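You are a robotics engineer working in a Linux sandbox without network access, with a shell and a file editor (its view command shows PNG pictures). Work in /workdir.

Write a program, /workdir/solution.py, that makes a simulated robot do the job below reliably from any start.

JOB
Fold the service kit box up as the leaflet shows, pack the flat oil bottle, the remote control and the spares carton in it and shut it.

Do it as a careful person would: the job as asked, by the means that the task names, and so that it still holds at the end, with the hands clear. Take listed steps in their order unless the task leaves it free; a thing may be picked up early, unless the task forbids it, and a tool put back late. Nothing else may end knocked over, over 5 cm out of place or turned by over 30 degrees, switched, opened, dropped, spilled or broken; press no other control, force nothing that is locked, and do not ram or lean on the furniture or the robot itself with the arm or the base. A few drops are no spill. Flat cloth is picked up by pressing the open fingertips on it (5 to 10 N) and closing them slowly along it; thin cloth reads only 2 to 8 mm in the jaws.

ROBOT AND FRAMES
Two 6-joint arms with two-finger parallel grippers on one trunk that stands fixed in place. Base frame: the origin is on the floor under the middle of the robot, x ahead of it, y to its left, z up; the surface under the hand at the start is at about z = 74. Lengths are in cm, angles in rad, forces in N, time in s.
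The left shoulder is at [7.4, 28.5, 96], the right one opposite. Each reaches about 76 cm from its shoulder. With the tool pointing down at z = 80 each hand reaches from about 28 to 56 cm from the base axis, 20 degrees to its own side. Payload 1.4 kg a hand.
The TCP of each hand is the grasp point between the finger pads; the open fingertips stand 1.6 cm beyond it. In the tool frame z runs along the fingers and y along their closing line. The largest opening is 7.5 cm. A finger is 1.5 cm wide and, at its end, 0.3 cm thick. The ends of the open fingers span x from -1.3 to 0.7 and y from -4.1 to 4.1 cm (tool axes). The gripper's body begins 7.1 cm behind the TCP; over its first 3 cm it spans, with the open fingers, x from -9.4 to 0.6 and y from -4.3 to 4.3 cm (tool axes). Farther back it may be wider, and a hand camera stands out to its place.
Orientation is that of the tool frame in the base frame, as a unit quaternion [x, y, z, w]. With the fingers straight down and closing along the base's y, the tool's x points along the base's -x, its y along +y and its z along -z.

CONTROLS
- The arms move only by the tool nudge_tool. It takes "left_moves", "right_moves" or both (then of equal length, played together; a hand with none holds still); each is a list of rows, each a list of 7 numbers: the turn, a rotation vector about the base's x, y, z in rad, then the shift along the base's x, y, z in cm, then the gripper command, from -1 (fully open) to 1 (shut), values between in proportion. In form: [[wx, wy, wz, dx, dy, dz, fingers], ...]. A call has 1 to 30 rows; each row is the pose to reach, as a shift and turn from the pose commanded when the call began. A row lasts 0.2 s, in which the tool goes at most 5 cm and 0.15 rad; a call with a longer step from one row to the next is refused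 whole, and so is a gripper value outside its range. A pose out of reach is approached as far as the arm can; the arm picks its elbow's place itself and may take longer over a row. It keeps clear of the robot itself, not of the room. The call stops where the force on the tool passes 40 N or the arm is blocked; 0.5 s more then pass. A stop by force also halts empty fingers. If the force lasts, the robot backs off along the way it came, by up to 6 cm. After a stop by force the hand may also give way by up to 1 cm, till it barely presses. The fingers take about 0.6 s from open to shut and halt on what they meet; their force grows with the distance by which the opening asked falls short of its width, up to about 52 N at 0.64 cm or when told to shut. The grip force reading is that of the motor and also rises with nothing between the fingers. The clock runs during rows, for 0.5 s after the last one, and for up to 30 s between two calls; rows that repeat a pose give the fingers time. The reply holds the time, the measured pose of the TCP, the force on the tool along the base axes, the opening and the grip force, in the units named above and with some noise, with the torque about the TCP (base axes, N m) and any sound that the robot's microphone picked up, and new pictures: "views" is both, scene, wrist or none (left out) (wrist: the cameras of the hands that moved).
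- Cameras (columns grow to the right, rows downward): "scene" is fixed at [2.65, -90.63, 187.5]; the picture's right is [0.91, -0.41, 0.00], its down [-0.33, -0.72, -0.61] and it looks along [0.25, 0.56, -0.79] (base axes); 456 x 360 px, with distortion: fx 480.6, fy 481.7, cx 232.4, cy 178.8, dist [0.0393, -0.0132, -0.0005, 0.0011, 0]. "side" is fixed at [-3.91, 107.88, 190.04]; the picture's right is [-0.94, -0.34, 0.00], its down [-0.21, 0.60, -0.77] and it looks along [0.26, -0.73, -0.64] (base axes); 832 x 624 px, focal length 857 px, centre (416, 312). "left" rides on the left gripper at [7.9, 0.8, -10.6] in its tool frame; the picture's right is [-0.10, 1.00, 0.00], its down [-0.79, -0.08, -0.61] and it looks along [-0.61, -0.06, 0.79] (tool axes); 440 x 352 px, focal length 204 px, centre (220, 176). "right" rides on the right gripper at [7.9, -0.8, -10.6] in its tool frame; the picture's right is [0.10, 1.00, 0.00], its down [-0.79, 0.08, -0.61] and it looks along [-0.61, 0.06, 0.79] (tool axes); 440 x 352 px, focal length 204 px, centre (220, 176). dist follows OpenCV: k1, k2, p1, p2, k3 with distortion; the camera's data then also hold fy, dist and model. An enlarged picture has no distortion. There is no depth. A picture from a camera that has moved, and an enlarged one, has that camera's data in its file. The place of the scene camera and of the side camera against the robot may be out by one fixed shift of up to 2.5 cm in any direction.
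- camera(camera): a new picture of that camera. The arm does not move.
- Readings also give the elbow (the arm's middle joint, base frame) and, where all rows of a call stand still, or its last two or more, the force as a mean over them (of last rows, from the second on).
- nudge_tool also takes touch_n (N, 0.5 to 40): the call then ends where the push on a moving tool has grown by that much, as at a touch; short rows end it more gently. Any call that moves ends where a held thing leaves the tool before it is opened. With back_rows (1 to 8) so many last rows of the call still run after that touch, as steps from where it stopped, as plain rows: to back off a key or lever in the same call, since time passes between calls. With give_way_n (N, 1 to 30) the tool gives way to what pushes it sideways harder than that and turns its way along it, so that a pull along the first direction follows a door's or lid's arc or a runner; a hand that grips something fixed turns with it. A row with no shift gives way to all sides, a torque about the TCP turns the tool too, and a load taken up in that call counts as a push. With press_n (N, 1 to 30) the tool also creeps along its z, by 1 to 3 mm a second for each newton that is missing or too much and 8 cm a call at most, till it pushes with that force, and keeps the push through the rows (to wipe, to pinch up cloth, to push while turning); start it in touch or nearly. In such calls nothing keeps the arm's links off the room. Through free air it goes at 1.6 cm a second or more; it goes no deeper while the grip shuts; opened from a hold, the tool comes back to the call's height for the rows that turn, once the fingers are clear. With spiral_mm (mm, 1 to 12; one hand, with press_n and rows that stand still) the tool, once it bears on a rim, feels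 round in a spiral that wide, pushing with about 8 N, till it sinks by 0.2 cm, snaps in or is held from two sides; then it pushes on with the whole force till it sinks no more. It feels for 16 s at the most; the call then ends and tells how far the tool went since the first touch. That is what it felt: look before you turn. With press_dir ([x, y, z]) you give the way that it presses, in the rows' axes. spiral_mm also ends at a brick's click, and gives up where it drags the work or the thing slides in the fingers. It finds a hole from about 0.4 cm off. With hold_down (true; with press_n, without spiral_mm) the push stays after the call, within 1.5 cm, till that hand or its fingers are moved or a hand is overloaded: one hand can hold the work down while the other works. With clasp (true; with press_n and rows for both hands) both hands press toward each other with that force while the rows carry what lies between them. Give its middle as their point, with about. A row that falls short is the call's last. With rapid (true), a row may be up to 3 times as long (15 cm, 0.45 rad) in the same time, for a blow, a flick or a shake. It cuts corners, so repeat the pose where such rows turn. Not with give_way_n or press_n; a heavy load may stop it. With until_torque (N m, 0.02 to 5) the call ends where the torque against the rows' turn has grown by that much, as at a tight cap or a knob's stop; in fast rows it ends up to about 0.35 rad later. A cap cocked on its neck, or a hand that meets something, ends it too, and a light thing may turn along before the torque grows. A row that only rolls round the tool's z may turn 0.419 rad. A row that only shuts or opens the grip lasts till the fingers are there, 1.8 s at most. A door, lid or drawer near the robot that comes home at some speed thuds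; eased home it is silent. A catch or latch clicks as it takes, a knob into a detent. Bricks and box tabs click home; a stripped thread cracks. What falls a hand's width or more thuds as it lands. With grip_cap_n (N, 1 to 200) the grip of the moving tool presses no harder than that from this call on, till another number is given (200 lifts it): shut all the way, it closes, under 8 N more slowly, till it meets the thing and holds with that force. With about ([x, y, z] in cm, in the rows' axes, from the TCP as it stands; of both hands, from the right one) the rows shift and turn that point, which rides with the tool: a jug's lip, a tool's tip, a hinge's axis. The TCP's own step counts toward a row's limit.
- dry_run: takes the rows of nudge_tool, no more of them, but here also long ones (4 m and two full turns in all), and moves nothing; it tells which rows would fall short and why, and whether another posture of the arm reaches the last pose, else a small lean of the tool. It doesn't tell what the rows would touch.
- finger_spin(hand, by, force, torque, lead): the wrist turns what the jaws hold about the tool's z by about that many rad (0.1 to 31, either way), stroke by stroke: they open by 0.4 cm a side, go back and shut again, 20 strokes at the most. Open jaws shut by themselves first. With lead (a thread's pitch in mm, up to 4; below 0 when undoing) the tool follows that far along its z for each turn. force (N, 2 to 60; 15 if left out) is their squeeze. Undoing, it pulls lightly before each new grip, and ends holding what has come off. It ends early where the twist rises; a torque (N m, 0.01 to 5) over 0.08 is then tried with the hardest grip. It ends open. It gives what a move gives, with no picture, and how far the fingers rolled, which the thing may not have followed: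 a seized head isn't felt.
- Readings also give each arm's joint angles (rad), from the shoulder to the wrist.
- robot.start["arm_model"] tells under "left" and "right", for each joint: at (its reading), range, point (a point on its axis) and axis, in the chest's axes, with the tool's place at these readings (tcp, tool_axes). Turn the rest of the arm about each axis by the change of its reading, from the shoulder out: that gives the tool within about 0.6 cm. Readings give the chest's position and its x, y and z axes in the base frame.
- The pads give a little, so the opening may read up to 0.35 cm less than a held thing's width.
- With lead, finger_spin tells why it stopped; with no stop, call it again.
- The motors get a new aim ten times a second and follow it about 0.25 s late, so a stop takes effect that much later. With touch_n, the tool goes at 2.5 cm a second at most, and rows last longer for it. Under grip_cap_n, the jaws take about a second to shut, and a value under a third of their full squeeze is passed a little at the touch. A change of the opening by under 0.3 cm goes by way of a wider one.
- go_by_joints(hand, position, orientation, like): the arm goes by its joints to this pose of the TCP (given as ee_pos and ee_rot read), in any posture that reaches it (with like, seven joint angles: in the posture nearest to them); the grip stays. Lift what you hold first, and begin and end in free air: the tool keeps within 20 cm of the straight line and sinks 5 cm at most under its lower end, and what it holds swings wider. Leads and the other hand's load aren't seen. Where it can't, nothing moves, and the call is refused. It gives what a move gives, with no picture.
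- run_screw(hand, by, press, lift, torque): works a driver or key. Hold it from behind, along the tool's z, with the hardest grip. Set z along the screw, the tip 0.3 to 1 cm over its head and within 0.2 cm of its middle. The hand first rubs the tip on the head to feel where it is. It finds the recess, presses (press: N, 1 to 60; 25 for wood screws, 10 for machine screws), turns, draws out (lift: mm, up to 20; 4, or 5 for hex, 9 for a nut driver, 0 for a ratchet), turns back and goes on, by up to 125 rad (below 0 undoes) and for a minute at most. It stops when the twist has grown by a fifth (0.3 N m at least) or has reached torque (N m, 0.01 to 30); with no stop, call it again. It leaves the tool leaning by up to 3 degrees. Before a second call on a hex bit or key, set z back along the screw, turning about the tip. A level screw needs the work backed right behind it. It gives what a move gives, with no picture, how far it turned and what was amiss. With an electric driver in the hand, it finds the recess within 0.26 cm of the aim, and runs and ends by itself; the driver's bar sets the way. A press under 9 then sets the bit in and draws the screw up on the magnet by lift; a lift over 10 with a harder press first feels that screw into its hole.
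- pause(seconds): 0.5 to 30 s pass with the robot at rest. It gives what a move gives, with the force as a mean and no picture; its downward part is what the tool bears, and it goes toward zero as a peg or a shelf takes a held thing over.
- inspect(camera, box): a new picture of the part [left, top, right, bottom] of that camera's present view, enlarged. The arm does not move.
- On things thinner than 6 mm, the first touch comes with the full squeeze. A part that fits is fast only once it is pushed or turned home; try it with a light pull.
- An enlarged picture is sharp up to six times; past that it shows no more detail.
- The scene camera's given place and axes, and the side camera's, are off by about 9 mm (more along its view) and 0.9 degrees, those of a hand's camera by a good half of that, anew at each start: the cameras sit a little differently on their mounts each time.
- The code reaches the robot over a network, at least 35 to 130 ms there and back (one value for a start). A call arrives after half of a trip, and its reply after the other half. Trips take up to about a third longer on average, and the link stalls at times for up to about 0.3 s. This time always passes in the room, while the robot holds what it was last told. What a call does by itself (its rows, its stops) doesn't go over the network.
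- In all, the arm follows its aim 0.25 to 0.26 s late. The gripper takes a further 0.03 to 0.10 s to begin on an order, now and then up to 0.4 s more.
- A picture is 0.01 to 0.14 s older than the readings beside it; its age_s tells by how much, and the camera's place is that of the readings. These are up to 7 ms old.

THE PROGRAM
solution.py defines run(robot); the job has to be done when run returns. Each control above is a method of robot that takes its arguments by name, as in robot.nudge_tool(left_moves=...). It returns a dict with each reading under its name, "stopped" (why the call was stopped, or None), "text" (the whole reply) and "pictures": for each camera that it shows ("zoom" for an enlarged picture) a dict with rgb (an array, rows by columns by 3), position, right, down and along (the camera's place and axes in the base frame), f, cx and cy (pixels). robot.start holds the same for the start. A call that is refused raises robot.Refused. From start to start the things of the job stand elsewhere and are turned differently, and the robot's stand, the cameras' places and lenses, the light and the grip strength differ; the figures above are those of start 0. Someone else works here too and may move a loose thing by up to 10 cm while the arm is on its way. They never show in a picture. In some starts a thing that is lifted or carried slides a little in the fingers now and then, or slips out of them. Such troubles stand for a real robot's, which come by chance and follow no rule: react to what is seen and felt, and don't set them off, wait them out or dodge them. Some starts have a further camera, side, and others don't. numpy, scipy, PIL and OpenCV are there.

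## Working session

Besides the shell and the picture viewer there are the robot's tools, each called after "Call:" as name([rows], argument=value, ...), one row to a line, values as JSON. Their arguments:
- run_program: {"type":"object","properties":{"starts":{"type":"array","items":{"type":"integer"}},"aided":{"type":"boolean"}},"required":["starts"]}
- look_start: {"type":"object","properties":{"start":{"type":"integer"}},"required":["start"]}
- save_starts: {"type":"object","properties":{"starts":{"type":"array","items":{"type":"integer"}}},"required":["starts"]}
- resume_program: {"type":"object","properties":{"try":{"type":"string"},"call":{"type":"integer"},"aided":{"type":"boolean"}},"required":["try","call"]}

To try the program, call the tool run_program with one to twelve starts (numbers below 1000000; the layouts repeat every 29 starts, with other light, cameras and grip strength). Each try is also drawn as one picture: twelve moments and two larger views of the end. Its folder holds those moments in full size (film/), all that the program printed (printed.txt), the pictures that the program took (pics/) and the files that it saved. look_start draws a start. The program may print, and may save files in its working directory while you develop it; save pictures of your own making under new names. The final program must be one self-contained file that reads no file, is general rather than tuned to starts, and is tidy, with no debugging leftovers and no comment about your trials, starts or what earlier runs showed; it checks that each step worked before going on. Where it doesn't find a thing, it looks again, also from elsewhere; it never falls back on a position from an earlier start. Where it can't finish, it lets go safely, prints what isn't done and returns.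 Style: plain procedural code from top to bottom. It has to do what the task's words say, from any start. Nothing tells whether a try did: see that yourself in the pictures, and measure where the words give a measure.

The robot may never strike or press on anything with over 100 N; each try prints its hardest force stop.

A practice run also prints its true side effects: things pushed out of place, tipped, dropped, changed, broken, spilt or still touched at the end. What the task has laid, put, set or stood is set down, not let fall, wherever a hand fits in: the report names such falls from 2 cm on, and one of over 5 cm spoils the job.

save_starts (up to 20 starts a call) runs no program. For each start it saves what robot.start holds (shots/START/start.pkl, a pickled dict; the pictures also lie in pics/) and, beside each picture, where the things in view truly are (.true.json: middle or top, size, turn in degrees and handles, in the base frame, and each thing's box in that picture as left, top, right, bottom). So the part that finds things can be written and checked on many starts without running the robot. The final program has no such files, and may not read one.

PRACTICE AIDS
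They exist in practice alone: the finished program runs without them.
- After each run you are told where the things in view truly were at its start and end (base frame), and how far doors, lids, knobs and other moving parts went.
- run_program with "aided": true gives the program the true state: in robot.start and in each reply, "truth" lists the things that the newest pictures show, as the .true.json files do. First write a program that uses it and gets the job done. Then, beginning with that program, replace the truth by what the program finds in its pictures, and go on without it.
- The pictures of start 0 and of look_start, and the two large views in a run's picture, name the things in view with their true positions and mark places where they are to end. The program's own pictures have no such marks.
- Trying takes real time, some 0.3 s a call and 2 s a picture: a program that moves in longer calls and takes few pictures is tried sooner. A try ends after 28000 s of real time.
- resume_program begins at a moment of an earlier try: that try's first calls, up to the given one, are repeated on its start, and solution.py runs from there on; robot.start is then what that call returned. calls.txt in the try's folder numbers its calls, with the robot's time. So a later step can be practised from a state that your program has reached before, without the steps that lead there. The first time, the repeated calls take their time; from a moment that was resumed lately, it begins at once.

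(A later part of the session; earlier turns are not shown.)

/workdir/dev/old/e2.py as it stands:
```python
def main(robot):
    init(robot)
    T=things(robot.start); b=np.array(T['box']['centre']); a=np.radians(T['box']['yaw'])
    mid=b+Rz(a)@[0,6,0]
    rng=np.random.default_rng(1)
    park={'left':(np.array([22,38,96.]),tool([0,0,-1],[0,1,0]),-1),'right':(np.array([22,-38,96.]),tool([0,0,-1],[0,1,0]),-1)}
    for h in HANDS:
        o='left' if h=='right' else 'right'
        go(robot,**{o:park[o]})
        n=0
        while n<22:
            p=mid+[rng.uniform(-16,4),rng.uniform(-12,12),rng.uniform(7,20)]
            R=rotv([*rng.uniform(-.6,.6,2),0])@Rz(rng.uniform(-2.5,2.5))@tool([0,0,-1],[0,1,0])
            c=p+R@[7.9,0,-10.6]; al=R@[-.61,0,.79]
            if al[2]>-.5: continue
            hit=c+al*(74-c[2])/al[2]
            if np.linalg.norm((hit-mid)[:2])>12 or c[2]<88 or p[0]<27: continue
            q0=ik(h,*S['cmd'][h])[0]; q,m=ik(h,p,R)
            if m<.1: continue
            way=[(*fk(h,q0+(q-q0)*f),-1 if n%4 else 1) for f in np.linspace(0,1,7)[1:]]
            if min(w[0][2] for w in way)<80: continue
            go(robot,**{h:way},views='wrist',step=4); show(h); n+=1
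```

```bash
cd /workdir; ls; ls dev; wc -l dev/p*.py dev/d0.py dev/e*.py; cat dev/e2.py
```

```text
dev
pics
runs
shots
solution.py
start0
tmp
base.py
build.py
cal1.py
cal2.py
d0.py
e0.py
e1.py
e2.py
est16.txt
fr1.py
kin.py
lay.py
lg.py
map1.py
mk.sh
mock.py
mont.py
old
out.sh
outl.py
p1_arm.py
p2_see.py
p3_setup.py
p4_fold.py
p5_pack.py
p6_job.py
prof.py
rect.py
sc.py
sc2.py
sc3.py
t_cal.py
tips.py
top.py
  254 dev/p1_arm.py
  247 dev/p2_see.py
  409 dev/p3_setup.py
  397 dev/p4_fold.py
  293 dev/p5_pack.py
   75 dev/p6_job.py
   12 dev/prof.py
  128 dev/d0.py
    2 dev/e0.py
    5 dev/e1.py
   20 dev/e2.py
 1842 total
def observe(name=None):
    withdraw(); S['views'] = []; track([], name)
def main(robot):
    global VAR, LAST
    LAST = None
    start_estimates(robot.start); start_arms(robot)
    withdraw(); find_blank([]); survey(); map_bench([])
    S['edge'] += 1
    for n in ITEMS: S['items'][n] = find_item(n, [{'n': 0}])
    S['items'] = {n: p for n, p in S['items'].items() if p is not None}
    S['place'] = choose_place(); say('place', S['place'])
    S['astray'] = S['lay'] % 2 == 0
    for k, name in enumerate(('side+', 'inner', 'flap', 'wing+', 'side-', 'wing-')):
        VAR = ((1, 2.3), (0, 2.3), (1, 2.8), (0, 2.8))[(S['idx'] if 'idx' in S else [9,13,19,22,24,4,11,21,0,5,26,7].index(S['lay']) + k) % 4]
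        try:
            bring(name if name[-1] in '+-' else None)
            break_crease(name, {'side': (-5, -2.5, 0, 2.5, 5), 'wing': (19, 21, 23, 25), 'flap': (-3, 0, 3), 'inner': (-2, 0, 2)}[name.strip('+-')])
        except Trouble as why:
            say('TROUBLE', why); release()
        observe()
```

```bash
cd /workdir; cat dev/p1_arm.py
```

```text
"""Fold the service kit box, pack it and shut it."""
import itertools
import re

import cv2
import numpy as np
from scipy.ndimage import map_coordinates
from scipy.spatial.distance import cdist
from scipy.spatial.transform import Rotation

HANDS = ('left', 'right')
OTHER = {'left': 'right', 'right': 'left'}
X, Y, Z = np.eye(3)
DEG = np.pi / 180

# Everything the program has learnt so far in this run.
S = {}


class Trouble(Exception):
    """A step that could not be finished."""


# ---------------------------------------------------------------- geometry

def vec(*v):
    return np.array(v, float)


def unit(v):
    return np.asarray(v, float) / np.linalg.norm(v)


def turn(axis, angle=1.0):
    """Rotation matrix of the rotation vector axis * angle."""
    return cv2.Rodrigues(np.asarray(axis, float) * angle)[0]


def rotvec(R):
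    return Rotation.from_matrix(R).as_rotvec()


def cross(a, b):
    """Cross product of two vectors, or of two lists of them."""
    return a[..., [1, 2, 0]] * b[..., [2, 0, 1]] - a[..., [2, 0, 1]] * b[..., [1, 2, 0]]


def tool_axes(along, closing):
    """Tool orientation from the way the fingers point and their closing line."""
    z = unit(along)
    y = unit(closing - z * np.dot(closing, z))
    return np.column_stack([cross(y, z), y, z])


# ---------------------------------------------------------------- the arms

SHOULDER = {'left': vec(6, 30, 96), 'right': vec(6, -30, 96)}
UPPER, FORE, CRANK, WRIST = 26.4, 25.22, 0.2402, 7.4
HAND = vec(4.45, 0, 16.63)
LOW = vec(-2.58, -1.53, 0.04, -1.53, 0.04, -2.05)
HIGH = vec(2.58, 2.05, 3.05, 1.53, 3.10, 2.05)
FRICTION = vec(4, 13, 9, 6, 6, 6) / 1000     # rad by which a joint trails its command
BACKLASH = 0.0022                            # rad by which a link trails its motor
SAG = vec(0, 0.5, 2, 3, 2, 0) / 1000           # rad per N m between motor and link
STIFF = vec(80, 80, 80, 10, 10, 10)          # N m per rad
TIP = 1.6
OPEN = 7.5


def chain(hand, q):
    """TCP, tool axes, and a point and the axis of each joint."""
    R1 = turn(Z, q[0])
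    p2 = SHOULDER[hand] + 2 * R1[:, 0]
    lean = lambda a: R1[:, 0] * np.sin(a) + Z * np.cos(a)
    p3 = p2 + UPPER * lean(q[1])
    p4 = p3 + FORE * lean(q[1] + q[2] - CRANK)
    R4 = R1 @ turn(Y, q[1] + q[2] + q[3])
    p5 = p4 + WRIST * R4[:, 2]
    R = R4 @ turn(X, q[4] - np.pi / 2) @ turn(Z, q[5])
    return (p5 + R @ HAND, R, np.array([SHOULDER[hand], p2, p3, p4, p5, p5]),
            np.array([Z, R1[:, 1], R1[:, 1], R1[:, 1], R4[:, 0], R[:, 2]]))


def solve_arm(hand, p, R):
    """Joint angles for a tool pose, and the room left to the limits (below 0: out of reach)."""
    w = p - R @ HAND - SHOULDER[hand]
    q1 = np.arctan2(w[1], w[0])
    L = turn(Z, -q1) @ R
    pitch = np.arctan2(L[0, 2], L[2, 2]) % (2 * np.pi)
    M = turn(Y, -pitch) @ L
    r, z = np.hypot(w[0], w[1]) - 2 - WRIST * np.sin(pitch), w[2] - WRIST * np.cos(pitch)
    c = (r * r + z * z - UPPER ** 2 - FORE ** 2) / (2 * UPPER * FORE)
    bend = np.arccos(np.clip(c, -1, 1))
    q2 = np.arctan2(r, z) - np.arctan2(FORE * np.sin(bend), UPPER + FORE * np.cos(bend))
    q = vec(q1, q2, bend + CRANK, pitch - q2 - bend - CRANK,
            np.arctan2(-M[1, 2], M[2, 2]) + np.pi / 2, np.arctan2(-M[0, 1], M[0, 0]))
    return q, min((q - LOW).min(), (HIGH - q).min(), 2 * (0.98 - c))


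def read_joints(hand, reply):
    """The six joint readings, both arms in the right arm's senses of turn."""
    q = np.array(reply[hand + '_joint angles'], float)[[0, 1, 3, 4, 5, 6]]
    return q if hand == 'right' else q * vec(-1, 1, 1, 1, -1, -1) + vec(0, 0, 0, 0, np.pi, 0)


def torques(hand, q, goal):
    """Joint torques (N m) of a goal's force, which acts e cm from between the fingertips along their line."""
    p, R, at, axes = chain(hand, q)
    return (cross(p + R @ vec(0, goal['e'], TIP) - at, goal['f']) * axes).sum(1) / 100


def weight_torques(hand, q):
    p, R, at, axes = chain(hand, q)
    links = [(1, (at[1] + at[2]) / 2, 14.4), (2, (at[2] + at[3]) / 2, 9.6), (3, (at[3] + at[4]) / 2, 4.6),
             (4, at[4], 3.9), (5, at[4] + 6.5 * R[:, 2], 6.9)]
    return sum((cross(c - at, -n * Z) * axes).sum(1) * (np.arange(6) <= j) for j, c, n in links) / 100


def link_shift(hand, q, sense, goal):
    """How far the links stand from their motors' readings, apart from the fixed offsets."""
    return SAG * (weight_torques(hand, q) - torques(hand, q, goal)) - BACKLASH * sense


def link_angles(hand):
    """Present joint readings with sag and backlash, but without the fixed offsets."""
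    q = read_joints(hand, S['reply'])
    return q + link_shift(hand, q, S['sense'][hand], S['goal'][hand])


def hand_pose(hand):
    """Best knowledge of where the point between the fingertips is, and of the tool's axes."""
    p, R = chain(hand, link_angles(hand) + S['est'][hand][:6])[:2]
    return p + TIP * R[:, 2], R


def call(name, **args):
    reply = getattr(S['robot'], name)(**args)
    if 'left_joint angles' in reply:
        S['reply'] = reply
    return reply


def start_arms(robot):
    S.update(robot=robot, reply=robot.start, cmd={}, goal={}, sense={}, trim={}, want={})
    for hand in HANDS:
        S['sense'][hand], S['trim'][hand] = np.zeros(6), np.zeros(6)
        S['goal'][hand] = {'f': np.zeros(3), 'w': OPEN, 'e': 0.0}
        resume_from_readings(hand)


def resume_from_readings(hand):
    reply = S['reply']
    S['cmd'][hand] = vec(*reply[hand + '_ee_pos']), Rotation.from_quat(reply[hand + '_ee_rot']).as_matrix()
    S['want'][hand] = read_joints(hand, reply)
    S['trim'][hand] = np.zeros(6)
    S['goal'][hand] = {**S['goal'][hand], 'f': np.zeros(3)}
    S['goal'][hand]['p'], S['goal'][hand]['R'] = hand_pose(hand)


def motor_angles(hand, goal, sense):
    """Joint readings at which the fingertips are truly at the goal."""
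    q, room = solve_arm(hand, goal['p'] - TIP * goal['R'][:, 2], goal['R'])
    q = q - S['est'][hand][:6]
    return q - link_shift(hand, q, sense, goal), room


def blend(a, b, share):
    out = {k: a[k] + share * (b[k] - a[k]) for k in 'pfwe'}
    out['R'] = turn(rotvec(b['R'] @ a['R'].T), share) @ a['R']
    return out


def move(step=2.0, still=1, views=None, **args):
    """Lead one or both hands through goals: dicts of the fingertips' place p, the tool's axes R,
    the opening w and the force f to push with. What a goal leaves out stays as it was."""
    ways = {h: args.pop(h) for h in HANDS if h in args}
    ways = {h: w if isinstance(w, list) else [w] for h, w in ways.items()}
    goals = {h: [S['goal'][h]] for h in ways}
    for i in range(max(map(len, ways.values()))):
        legs = {h: (goals[h][-1], {**goals[h][-1], **(w[i] if i < len(w) else {})}) for h, w in ways.items()}
        n = max(max(np.linalg.norm(b['p'] - a['p']) / step, np.linalg.norm(rotvec(b['R'] @ a['R'].T)) / 0.11,
                    np.linalg.norm(b['f'] - a['f']) / 4, abs(b['w'] - a['w']) / 2.5) for a, b in legs.values())
        n = max(1, int(np.ceil(n - 1e-6)))
        for h, (a, b) in legs.items():
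            goals[h] += [blend(a, b, (k + 1) / n) for k in range(n)]
    rows = {h: [] for h in ways}
    for h in ways:
        sense, before = S['sense'][h], motor_angles(h, goals[h][0], 0)[0]
        for goal in goals[h][1:] + goals[h][-1:] * still:
            q, room = motor_angles(h, goal, 0)
            if room < -0.02:
                raise Trouble('the %s hand cannot reach %s' % (h, np.round(goal['p'], 1)))
            sense, before = np.clip(sense + (q - before) / 0.003, -1, 1), q
            q = q + BACKLASH * sense
            aim = q + FRICTION * sense + torques(h, q, goal) / STIFF + S['trim'][h]
            rows[h].append((goal, sense, q, chain(h, np.clip(aim, LOW + vec(0, 0, 0.3, 0, 0, 0), HIGH))[:2]))
    return play(rows, views, args)


def play(rows, views, args, again=2):
    """Send the rows in calls of 30, with rows put in where a step would be too long.
    A stop lets both hands go slack: a hand that held the card down does so again, and work on the card goes on."""
    last = {h: S['cmd'][h] for h in rows}
    fine = {h: [] for h in rows}
    for row in zip(*rows.values()):
        row = dict(zip(rows, row))
        steps = {h: (r[3][0] - last[h][0], rotvec(r[3][1] @ last[h][1].T)) for h, r in row.items()}
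        n = 1 + int(max(max(np.linalg.norm(d) / 4.9, np.linalg.norm(w) / 0.147) for d, w in steps.values()))
        for h, (d, w) in steps.items():
            fine[h] += [row[h][:3] + ((last[h][0] + d * k / n, turn(w, k / n) @ last[h][1]),) for k in range(1, n + 1)]
            last[h] = row[h][3]
    total = len(next(iter(fine.values())))
    for first in range(0, total, 30):
        more = {'views': views} if views and first + 30 >= total else {}
        for h in fine:
            p0, R0 = S['cmd'][h]
            part = fine[h][first:first + 30]
            more[h + '_moves'] = [[*rotvec(R @ R0.T).tolist(), *(p - p0).tolist(),
                                   float(np.clip(1 - 2 * goal['w'] / OPEN, -1, 1))] for goal, _, _, (p, R) in part]
            S['goal'][h], S['sense'][h], S['want'][h], S['cmd'][h] = part[-1]
        reply = call('nudge_tool', **args, **more)
        if reply['stopped']:
            goals, S['astray'] = dict(S['goal']), True
            for h in HANDS:
                resume_from_readings(h)
            for h in HANDS:
                if h not in fine and goals[h]['f'].any() and again:
                    move(**{h: goals[h]})
            row = re.search(r'row (\d+)', reply['stopped'])
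            row = first + int(row.group(1)) - 1 if row else first
            let_slip = 'held thing' in reply['stopped'] and not S.get('carrying')
            if again > 0 and (let_slip or any(way[row][0]['f'].any() for way in fine.values())):
                return play({h: way[row:] + way[-1:] for h, way in fine.items()}, views, args, again - (0.5 if let_slip else 2))
            break
    return reply


def miss(hand):
    """From the goal to where the fingertips are."""
    return hand_pose(hand)[0] - S['goal'][hand]['p']


def settle(*hands, within=0.12, views=None):
    """In free air: correct the command until the fingertips are at their goal."""
    for _ in range(3):
        off = [h for h in hands if np.linalg.norm(miss(h)) > within]
        if not off:
            break
        for h in off:
            short = S['want'][h] - read_joints(h, S['reply'])
            sense = np.where(np.abs(short) > 0.002, np.sign(short), S['sense'][h])
            S['trim'][h] = np.clip(S['trim'][h] + 0.7 * short * (sense * S['sense'][h] > 0.5), -0.03, 0.03)
            S['sense'][h] = sense
        move(**{h: {} for h in off})
```

```bash
cd /workdir; cat dev/p2_see.py dev/d0.py
```

```text
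# ---------------------------------------------------------------- the box

CARD = 0.3
# name: parent, a point of the crease, its axis, outline (cm, on the flat blank; y towards the lid)
PANELS = {
    'base': (None, None, None, [(-10.15, -8.15), (10.15, -8.15), (10.15, 8.15), (-10.15, 8.15)]),
    'front': ('base', (0, -8.15), -X, [(-10.35, -8.15), (-10.35, -12.97), (10.35, -12.97), (10.35, -8.15)]),
    'top': ('front', (0, -12.97), -X, [(-9.9, -12.97), (-9.9, -13.66), (9.9, -13.66), (9.9, -12.97)]),
    'inner': ('top', (0, -13.66), -X, [(-9.9, -13.66), (-9.7, -18.3), (-7.4, -18.3), (-7.25, -18.6), (-4.1, -18.6),
                                       (-3.95, -18.3), (3.95, -18.3), (4.1, -18.6), (7.25, -18.6), (7.4, -18.3),
                                       (9.7, -18.3), (9.9, -13.66)]),
    'back': ('base', (0, 8.15), X, [(10.2, 8.15), (10.2, 12.95), (-10.2, 12.95), (-10.2, 8.15)]),
    'lid': ('back', (0, 12.95), X, [(9.75, 12.95), (9.75, 28.27), (-9.75, 28.27), (-9.75, 12.95)]),
    'flap': ('lid', (0, 28.27), X, [(9.2, 28.27), (8.05, 32.19), (-8.05, 32.19), (-9.2, 28.27)]),
}
for side, sign in (('+', 1), ('-', -1)):
    for name, parent, point, axis, outline in (
            ('side', 'base', (10.15, 0), -sign * Y, [(10.15, -7.85), (14.97, -7.85), (14.97, 7.85), (10.15, 7.85)]),
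            ('ear', 'side' + side, (0, -7.82), -X,
             [(10.55, -7.82), (10.55, -13.8), (13.85, -13.8), (14.85, -12.1), (14.85, -7.82)]),
            ('rear', 'side' + side, (0, 7.82), X,
             [(14.85, 7.82), (14.85, 11.6), (13.85, 13.35), (10.55, 13.35), (10.55, 7.82)]),
            ('wing', 'lid', (9.7, 0), -sign * Y,
             [(9.7, 13.5), (10.8, 13.7), (12, 14.8), (13, 16.4), (13.75, 18), (13.75, 26), (9.7, 27.6)])):
        PANELS[name + side] = (parent, (sign * point[0], point[1]), axis, [(sign * x, y) for x, y in outline[::sign]])
CREASES = list(PANELS)[1:]


def cut_edges():
    """Points on the cut edges of each panel, with the outward direction there."""
    outlines = {n: np.float32(p[3]) for n, p in PANELS.items()}
    found = []
    for name, outline in outlines.items():
        for a, b in zip(outline, np.roll(outline, -1, 0)):
            length = np.linalg.norm(b - a)
            out = vec(b[1] - a[1], a[0] - b[0]) / length
            for share in np.linspace(0.12, 0.88, int(length * 1.6)) if length > 1.5 else []:
                p = a + share * (b - a)
                if all(cv2.pointPolygonTest(o, tuple(p + 0.6 * out), False) < 0 for o in outlines.values()):
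                    found.append((list(PANELS).index(name), *p, 0, *out, 0))
    found = np.array(found)
    return found[:, 0].astype(int), found[:, 1:4], found[:, 4:]


EDGE_PANEL, EDGE_POINT, EDGE_OUT = cut_edges()


def box_frame(est=None):
    """Middle of the base's underside, and the box's axes."""
    box = (est or S['est'])['box']
    return vec(box[0], box[1], (est or S['est'])['table'][0]), turn(Z, box[2])


def on_box(x, y, z=0.0):
    origin, axes = box_frame()
    return origin + axes @ vec(x, y, z)


def box_dir(x, y, z=0.0):
    return box_frame()[1] @ vec(x, y, z)


def angle(name):
    return S['est'][name][0] / DEG


def with_angles(angles):
    """The estimates with some creases at other angles (degrees)."""
    return {**S['est'], **{name: vec(a * DEG) for name, a in angles.items()}}


def expect(angles):
    S['est'] = with_angles(angles)


def panel_frames(est):
    """For each panel the rotation and shift from the flat blank to the base frame."""
    origin, axes = box_frame(est)
    frames = {'base': (axes, origin + Z * CARD / 2)}
    for name in CREASES:
        parent, point, axis, _ = PANELS[name]
        R, t = frames[parent]
        fold = turn(axis, est[name][0])
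        frames[name] = R @ fold, t + R @ (vec(*point, 0) - fold @ vec(*point, 0))
    return frames


# ---------------------------------------------------------------- seeing

MAP_X, MAP_Y = np.arange(10, 90, 0.5), np.arange(-70, 62, 0.5)
FINGERTIP = vec(0.47, 3.9, 1.57)
# How far each unknown may be out before any picture is taken.
ARM_DOUBT = vec(0.012, 0.02, 0.025, 0.04, 0.04, 0.04, 0.5, 0.25, 0.5, 0.007, 0.007, 0.005)
PLAY = vec(1, 1.5, 2, 2.5, 2, 2.5) / 1000


def picture_axes(pic):
    return np.column_stack([pic['right'], pic['down'], pic['along']])


def take_view(camera, pic):
    """A picture with what is needed to place its camera."""
    view = {'camera': camera, 'rgb': pic['rgb'], 'f': vec(pic['f'], pic.get('fy', pic['f'])),
            'centre': vec(pic['cx'], pic['cy']) - 0.5, 'at': vec(*pic['position']), 'axes': picture_axes(pic)}
    if pic.get('dist') is not None and np.any(pic['dist']):
        K = np.array([[view['f'][0], 0, view['centre'][0]], [0, view['f'][1], view['centre'][1]], [0, 0, 1]])
        view['rgb'] = cv2.undistort(np.ascontiguousarray(pic['rgb']), K, np.array(pic['dist'], float))
    if camera in HANDS:
        view['q'] = link_angles(camera)
        view['opening'] = S['reply'][camera + '_grip_width']
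    return view


def look(camera):
    return take_view(camera, call('camera', camera=camera)['pictures'][camera])


def mount(hand, est):
    at, axes = S['mount'][hand]
    return at + est[hand][6:9], turn(est[hand][9:]) @ axes


def camera_pose(view, est, play=0):
    camera = view['camera']
    if camera not in HANDS:
        return view['at'] + est[camera][:3], turn(est[camera][3:]) @ view['axes']
    p, R = chain(camera, view['q'] + est[camera][:6] + play)[:2]
    at, axes = mount(camera, est)
    return p + R @ at, R @ axes


def project(view, pose, points):
    local = (points - pose[0]) @ pose[1]
    return view['f'] * local[..., :2] / np.maximum(local[..., 2:], 0.5) + view['centre']


def sample(image, pixels, **args):
    return map_coordinates(image, [pixels[..., 1], pixels[..., 0]], order=1, **args)


def start_estimates(start):
    S['est'] = {'box': np.zeros(3), 'table': vec(74), 'scene': np.zeros(6), 'side': np.zeros(6),
                'left': np.zeros(12), 'right': np.zeros(12), **{name: np.zeros(1) for name in CREASES}}
    S.update(mount={}, items={}, felt={}, far=np.full(len(MAP_Y), 200.0), scene=take_view('scene', start['pictures']['scene']))
    for hand in HANDS:
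        R = Rotation.from_quat(start[hand + '_ee_rot']).as_matrix()
        pic = start['pictures'][hand]
        S['mount'][hand] = R.T @ (vec(*pic['position']) - start[hand + '_ee_pos']), R.T @ picture_axes(pic)


def edge_points(est):
    """The cut edges' points on the card's inner face, a step outward and a step along, in the base frame."""
    frames = list(panel_frames(est).values())
    R, t = np.array([f[0] for f in frames])[EDGE_PANEL], np.array([f[1] for f in frames])[EDGE_PANEL]
    place = lambda v: np.einsum('nij,nj->ni', R, v)
    return place(EDGE_POINT + Z * CARD / 2) + t, place(EDGE_OUT), place(cross(Z, EDGE_OUT))


def match_edges(view, est, play, reach):
    """For each edge point, the place nearby where card gives way to something else."""
    if 'warm' not in view:
        rgb = view['rgb'].astype(np.float32)
        view['warm'] = cv2.GaussianBlur(rgb[..., 0] - rgb[..., 2], (0, 0), 0.6)
        grey = rgb.mean(2)
        dark = (grey < 0.55 * np.median(grey[view['warm'] >= np.percentile(view['warm'], 90)])).astype(np.uint8)
        view['hidden'] = cv2.dilate(cv2.erode(dark, None, iterations=3), None, iterations=6).astype(np.float32)
    pose = camera_pose(view, est, play)
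    points, out, along = edge_points(est)
    at = project(view, pose, points)
    d = project(view, pose, points + 0.1 * along) - at
    normal = np.c_[-d[:, 1], d[:, 0]] / (np.linalg.norm(d, axis=1)[:, None] + 1e-9)
    normal *= np.sign(((project(view, pose, points + 0.1 * out) - at) * normal).sum(1))[:, None]
    line = at[:, None] + normal[:, None] * np.arange(-reach - 1, reach + 1.01, 0.25)[:, None]
    warm = sample(view['warm'], line, mode='nearest')
    drop = (warm[:, :-8] - warm[:, 8:]) * (sample(view['hidden'], line, cval=1)[:, 4:-4] < 0.01)
    best, strength = drop.argmax(1), drop.max(1)
    good = (strength > max(0.35 * np.percentile(strength, 92), 6)) & (best > 0) & (best < drop.shape[1] - 1)
    return np.flatnonzero(good), line[good, best[good] + 4], normal[good]


def adjust(views, doubt, reaches, prior=None, extra=None, play_doubt=PLAY):
    """Fit the unknowns named in doubt (name: standard deviations) to the edges seen in the views.
    Returns the new estimates, and for each view the number of edge points that agree."""
    prior = prior or S['est']
    names = list(doubt)
    scale = np.concatenate([doubt[n] for n in names] + [play_doubt] * len(views))
    cuts = np.cumsum([len(doubt[n]) for n in names])

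    def unpack(x):
        parts = np.split(x * scale, cuts)
        return {**S['est'], **{n: prior[n] + d for n, d in zip(names, parts)}}, parts[-1].reshape(-1, 6)

    def errors(x, only=None):
        est, play = unpack(x)
        points = edge_points(est)[0]
        out = [((project(v, camera_pose(v, est, play[i]), points[m[0]]) - m[1]) * m[2]).sum(1)
               if only in (None, i) else now[i] for i, (v, m) in enumerate(zip(views, matches))]
        return out + [extra(est) if extra else np.zeros(0)]

    x = np.concatenate([S['est'][n] - prior[n] for n in names] + [np.zeros(6 * len(views))]) / scale
    for reach in reaches:
        est, play = unpack(x)
        matches = [match_edges(v, est, play[i], reach) for i, v in enumerate(views)]
        now = errors(x)
        e = np.concatenate(now)
        J = np.column_stack([np.concatenate(errors(x + 1e-3 * d, (k - cuts[-1]) // 6 if k >= cuts[-1] else None)) - e
                             for k, d in enumerate(np.eye(len(x)))]) / 1e-3
        noise, edge, dx = max(0.5, reach / 5), np.arange(len(e)) < len(e) - len(now[-1]), np.zeros(len(x))
        for _ in range(6):
            weight = np.where(edge, 0.2 / (noise ** 2 + (e + J @ dx) ** 2), 1)
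            dx = -np.linalg.solve(J.T @ (J * weight[:, None]) + np.eye(len(x)), J.T @ (weight * e) + x)
        x = x + dx
    return unpack(x)[0], [int((np.abs(e) < 1).sum()) for e in errors(x)[:-1]]


def find_fingertips(hand, views):
    """Pixels of the two open fingertips, from pictures with different things behind them."""
    grey = np.median([v['rgb'].astype(np.float32).mean(2) for v in views], 0)
    at, axes = S['mount'][hand]
    found = []
    for sign in (-1, 1):
        u, v = np.int32(project(views[0], (at, axes), FINGERTIP * vec(1, sign, 1)))
        patch = cv2.resize(grey[v - 16:v + 24, u - 20:u + 20], None, fx=5, fy=5, interpolation=cv2.INTER_CUBIC)
        dark = (patch < (np.percentile(patch[-40:], 15) + np.median(patch[:60])) / 2).astype(np.uint8)
        labels = cv2.connectedComponents(cv2.morphologyEx(dark, cv2.MORPH_OPEN, np.ones((7, 7))))[1]
        rows, cols = np.nonzero(labels == np.bincount(labels[-1][labels[-1] > 0], minlength=2).argmax())
        top = rows.min()
        found.append(vec(u - 20 + (cols[rows < top + 8].mean() - 2) / 5, v - 16 + (top - 2.5) / 5))
    return np.array(found)


def calibrate(views):
    """Joint offsets, camera mounts and the blank's place from pictures of the flat blank."""
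    start = dict(S['est'])
    tips = {h: find_fingertips(h, [v for v in views if v['camera'] == h]) for h in HANDS}
    lens = {v['camera']: v for v in views}

    def tip_errors(est):
        both = np.array([FINGERTIP * vec(1, -1, 1), FINGERTIP])
        return np.concatenate([(project(lens[h], mount(h, est), both) - tips[h]).ravel() / 0.4 for h in HANDS])

    doubt = {'box': vec(2, 2, 0.05), 'table': vec(0.3), 'left': ARM_DOUBT, 'right': ARM_DOUBT}
    S['est'], agree = adjust(views, doubt, (28, 22, 16, 12, 8, 5, 3, 2), start, tip_errors)
    S['tips'] = tips
    return agree

# ======== development harness
import pickle, time, traceback, base64
LOG = []
MOCK = False
V = None
LAST = 'wrist'
TRIES = 2
VAR = (1, 2.5)
AID = {'blank', 'bench', 'item', 'track'}
_call = call
def call(name, **args):
    r = _call(name, **args)
    S['n'] = S.get('n', 0) + 1
    rec = {k: v for k, v in r.items() if k not in ('pictures', 'text')}
    rec['pics'] = {c: {a: b for a, b in p.items() if a != 'rgb'} for c, p in (r.get('pictures') or {}).items()}
    if not MOCK:
        for c, p in (r.get('pictures') or {}).items():
            cv2.imwrite('c%03d_%s.png' % (S['n'], c), p['rgb'][:, :, ::-1])
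        LOG.append((S['n'], name, args, rec, pickle.dumps({k: v for k, v in S.items() if k not in ('robot', 'reply', 'views', 'scene', 'free', 'T') and not k.startswith('_')})))
    T = things(r); S.setdefault('T', {}).update(T)
    if r.get('stopped'): say('STOP', r['stopped'][:110])
    snd = [l for l in r['text'].split('\n') if l and name == 'nudge_tool' and not l.startswith(('left_', 'right_', 'chest', 'time_s')) and 'joints allow' not in l and 'stops so far' not in l and not r.get('stopped')]
    if snd: say('NOTE', snd)
    return r
_take_view = take_view
def take_view(camera, pic):
    v = _take_view(camera, pic) if 'rgb' in pic else {}
    v['n'] = S.get('n', 0)
    return v
def note(kind, **data):
    if not MOCK: LOG.append((S.get('n', 0), kind, data, {}, pickle.dumps({k: v for k, v in S.items() if k not in ('robot', 'reply', 'views', 'scene', 'free') and not k.startswith('_')})))
def ids(views): return [(v['n'], v.get('camera')) for v in views]
def say(*a):
    with open('out.txt', 'a') as f: f.write('[%d] ' % S.get('n', 0) + ' '.join(str(np.round(x, 2)) if isinstance(x, (np.ndarray, float)) else str(tuple(round(float(y), 2) if isinstance(y, float) else y for y in x)) if isinstance(x, (tuple, list)) else str(x) for x in a) + '\n')
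NAMES = {'left side': 'side-', 'right side': 'side+', 'left front ear': 'ear-', 'right front ear': 'ear+', 'left back ear': 'rear-', 'right back ear': 'rear+', 'front wall': 'front', 'wall top': 'top', 'inner wall': 'inner', 'back wall': 'back', 'lid': 'lid', 'lid flap': 'flap', 'left lid wing': 'wing-', 'right lid wing': 'wing+', 'flat oil bottle': 'oil bottle'}
def things(r):
    out = {}
    for x in r.get('truth') or []:
        n = x['name'].replace('service kit ', '').replace('box ', '')
        if NAMES.get(n, n) in PANELS or NAMES.get(n, n) in ITEMS or n == 'box': out[NAMES.get(n, n)] = x
    return out
def true_box(T):
    b = T['box']; a = np.radians(b['yaw']); num = []
    for n in ('front', 'back'):
        if n in T: num.append((vec(*T[n]['pivot']) - b['centre']) * (1 if n == 'back' else -1))
    for n in ('side+', 'side-'):
        if n in T: num.append(turn(Z, np.pi / 2) @ (vec(*T[n]['pivot']) - b['centre']) * (1 if n == 'side+' else -1))
    if num:
        d = np.sum(num, 0); a2 = np.arctan2(-d[0], d[1]); a += np.clip((a2 - a + np.pi) % (2 * np.pi) - np.pi, -.009, .009)
    return vec(*b['centre'][:2], a)
def hinges(r, T=None):
    T = T or things(r); out = []
    for n in CREASES + ['box']:
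        if n in T:
            t = '%s=%.0f' % (n, T[n]['now']) if n != 'box' else 'box %s %s t%s' % (T['box']['centre'], T['box']['yaw'], T['box']['tilt'])
            if t.replace('-0', '0') != S.setdefault('_h', {}).get(n, n + '=0'): out.append(t)
            S['_h'][n] = t.replace('-0', '0')
    return ' '.join(out)
def peek(tag='', rad=16):
    if MOCK or 'side' not in S['cams']: return
    p = S['cams']['side']; L = (on_box(0, 0, 3) - p['position']) @ picture_axes(p); u, v = p['f'] * L[:2] / L[2] + [p['cx'], p['cy']]; s = p['f'] * rad / L[2]
    r = call('inspect', camera='side', box=[int(max(0, u - s * 1.3)), int(max(0, v - s)), int(min(832, u + s * 1.3)), int(min(624, v + s))]); say(tag, 'peek', hinges(r))
def run(robot):
    np.set_printoptions(suppress=True, linewidth=200)
    try:
        if RESUME:
            S.update(pickle.loads(base64.b64decode(RESUME))); S['robot'] = robot; S['reply'] = robot.start
            if 'scene' not in S: S['scene'] = _take_view('scene', {**S['cams']['scene'], 'rgb': np.zeros((360, 456, 3), 'u1')})
            if 'edge' in S: S['free'] = true_free()
        else:
            if not MOCK: pickle.dump({k: v for k, v in robot.start.items()}, open('start.pkl', 'wb'))
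            S['cams'] = {c: {a: b for a, b in p.items() if a != 'rgb'} for c, p in robot.start['pictures'].items()}
            S['T'] = things(robot.start)
        main(robot)
    except Exception:
        say(traceback.format_exc())
    finally:
        say('END', S['reply']['time_s'])
        if not MOCK: pickle.dump(LOG, open('log.pkl', 'wb'))
def held(hold): return (*(box_frame()[1].T @ (hold['p'] - on_box(0, 0)))[:2], *hold['R'][:2, 2])
def trace(h, tag=''):
    if MOCK: return
    r = S['reply']; o, A = box_frame(); g = S['goal'][h]; R = hand_pose(h)[1]
    f = lambda v, k=1: ','.join('%.*f' % (k, x) for x in v)
    z = A.T @ R[:, 2]; want = g['p'] + g['e'] * g['R'][:, 1]
    say(tag, h[0].upper(), f(A.T @ (want - o)), 'miss', f(A.T @ (fingertip(h) - want)), 'tilt', f(np.degrees(np.arctan2(z[:2], -z[2])), 0), 'w', r[h + '_grip_width'], '%.0fN' % r[h + '_finger_force'],
        'f', f(A.T @ g['f'], 0), 'F', f(A.T @ vec(*r.get(h + '_mean force', r[h + '_ft_force'])), 0), hinges(r))
# ---- truth in place of seeing
LAYOUT = [(48.9, -0.1), (47.8, 7.6), (40.8, -7.7), (46.6, -1.6), (46.8, 1.0), (44.8, -10.8), (48.4, -14.9), (41.3, -7.9), (46.2, -12.2), (41.1, -7.5), (45.5, -19.4), (33.7, -17.7), (39.0, -18.0), (41.3, -12.5), (47.6, -1.7), (47.0, -3.3), (49.7, -14.3), (45.3, -8.2), (47.5, -9.7), (38.1, 8.0), (43.0, -7.5), (51.2, -11.6), (41.1, 8.3), (38.4, -16.5), (46.2, -6.3), (50.3, -16.5), (52.7, 5.4), (37.8, -1.9), (44.3, -2.1)]
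EDGES = [23,23,21,25,31,23,25,21,22,22,27,19,17,30,25,31,27,28,29,23,23,33,23,18,28,22,31,17,25]
FEET = [(70,-2,72,-34),(66,-8,76,26),(56,36,65,-4),(71,29,73,-12),(76,4,80,36),(68,27,72,-12),(66,-26,70,12),(60,-30,72,5),(69,-38,69,5),(64,15,66,-24),(72,20,78,-20),(53,14,67,-25),(59,27,65,-15),(72,22,74,-22),(66,23,73,-15),(71,15,77,-30),(70,20,76,-20),(73,6,73,-32),(70,-7,72,30),(63,-30,72,8),(62,31,73,-8),(71,17,79,-22),(63,21,69,-12),(55,-22,60,20),(70,-22,78,15),(65,10,66,-28),(72,11,76,-28),(60,18,70,-14),(66,0,74,35)]
def gauged(b):
    g, at = S['gauge'], S['anchor']
    return np.r_[(turn(Z, g[2]) @ vec(*(b[:2] - at[:2]), 0))[:2] + at[:2] + g[:2], b[2] + g[2]]
def true_free():
    x, y = np.meshgrid(MAP_X, MAP_Y, indexing='ij')
    return (x > S['edge'] + 1) & (x < S['far'][None] - 2) & (y > -48) & (y < 42) & ((y < 32) | (x < 42))
def find_blank(views):
    note('find_blank', views=ids(views))
    S['anchor'] = true_box(S['T']); S['est']['box'] = S['anchor'].copy(); S['gauge'] = np.zeros(3)
    S['lay'] = int(np.argmin(np.linalg.norm(np.array(LAYOUT) - S['anchor'][:2], axis=1)))
    return True
_survey = survey
def survey():
    if not MOCK: say('agree', _survey())
    S['gauge'] = S['est']['box'] - S['anchor']; say('layout', S.get('lay'), 'gauge', S['gauge'], S['est']['table'])
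def map_bench(views):
    note('map_bench', views=ids(views))
    S['edge'] = EDGES[S['lay']] + S['gauge'][0]; x0, y0, x1, y1 = FEET[S['lay']]
    ends = sorted([(y0, x0), (y1, x1)])
    S['far'] = np.where((MAP_Y > ends[0][0] - 2) & (MAP_Y < ends[1][0] + 2), np.interp(MAP_Y, *zip(*ends)), 200.0)
    S['free'] = true_free()
def find_item(name, views, near=None):
    note('find_item', name=name, views=ids(views), near=near)
    if MOCK and near is not None: return near.copy()
    if MOCK and S['items'].get(name) is not None: return S['items'][name]
    if not views or name not in S['T']: return None
    x = S['T'][name]; b = gauged(vec(*x['centre'][:2], np.radians(x['yaw'])))
    if near is not None: say('item', name, b - near, 'z', x['centre'][2], 'tilt', x['tilt'])
    return b
def track(views, name):
    note('track', name=name, views=ids(views))
    if MOCK: return
    T = S['T']; b = gauged(true_box(T)); b[2] = S['est']['box'][2] + (b[2] - S['est']['box'][2] + np.pi) % (2 * np.pi) - np.pi
    S['est']['box'] = b
    expect({n: T[n]['now'] for n in CREASES if n in T})
    say('SEEN t=%.0f' % S['reply']['time_s'], b, ' '.join('%s=%.0f' % (n, angle(n)) for n in CREASES if abs(angle(n)) > 1.5))
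```

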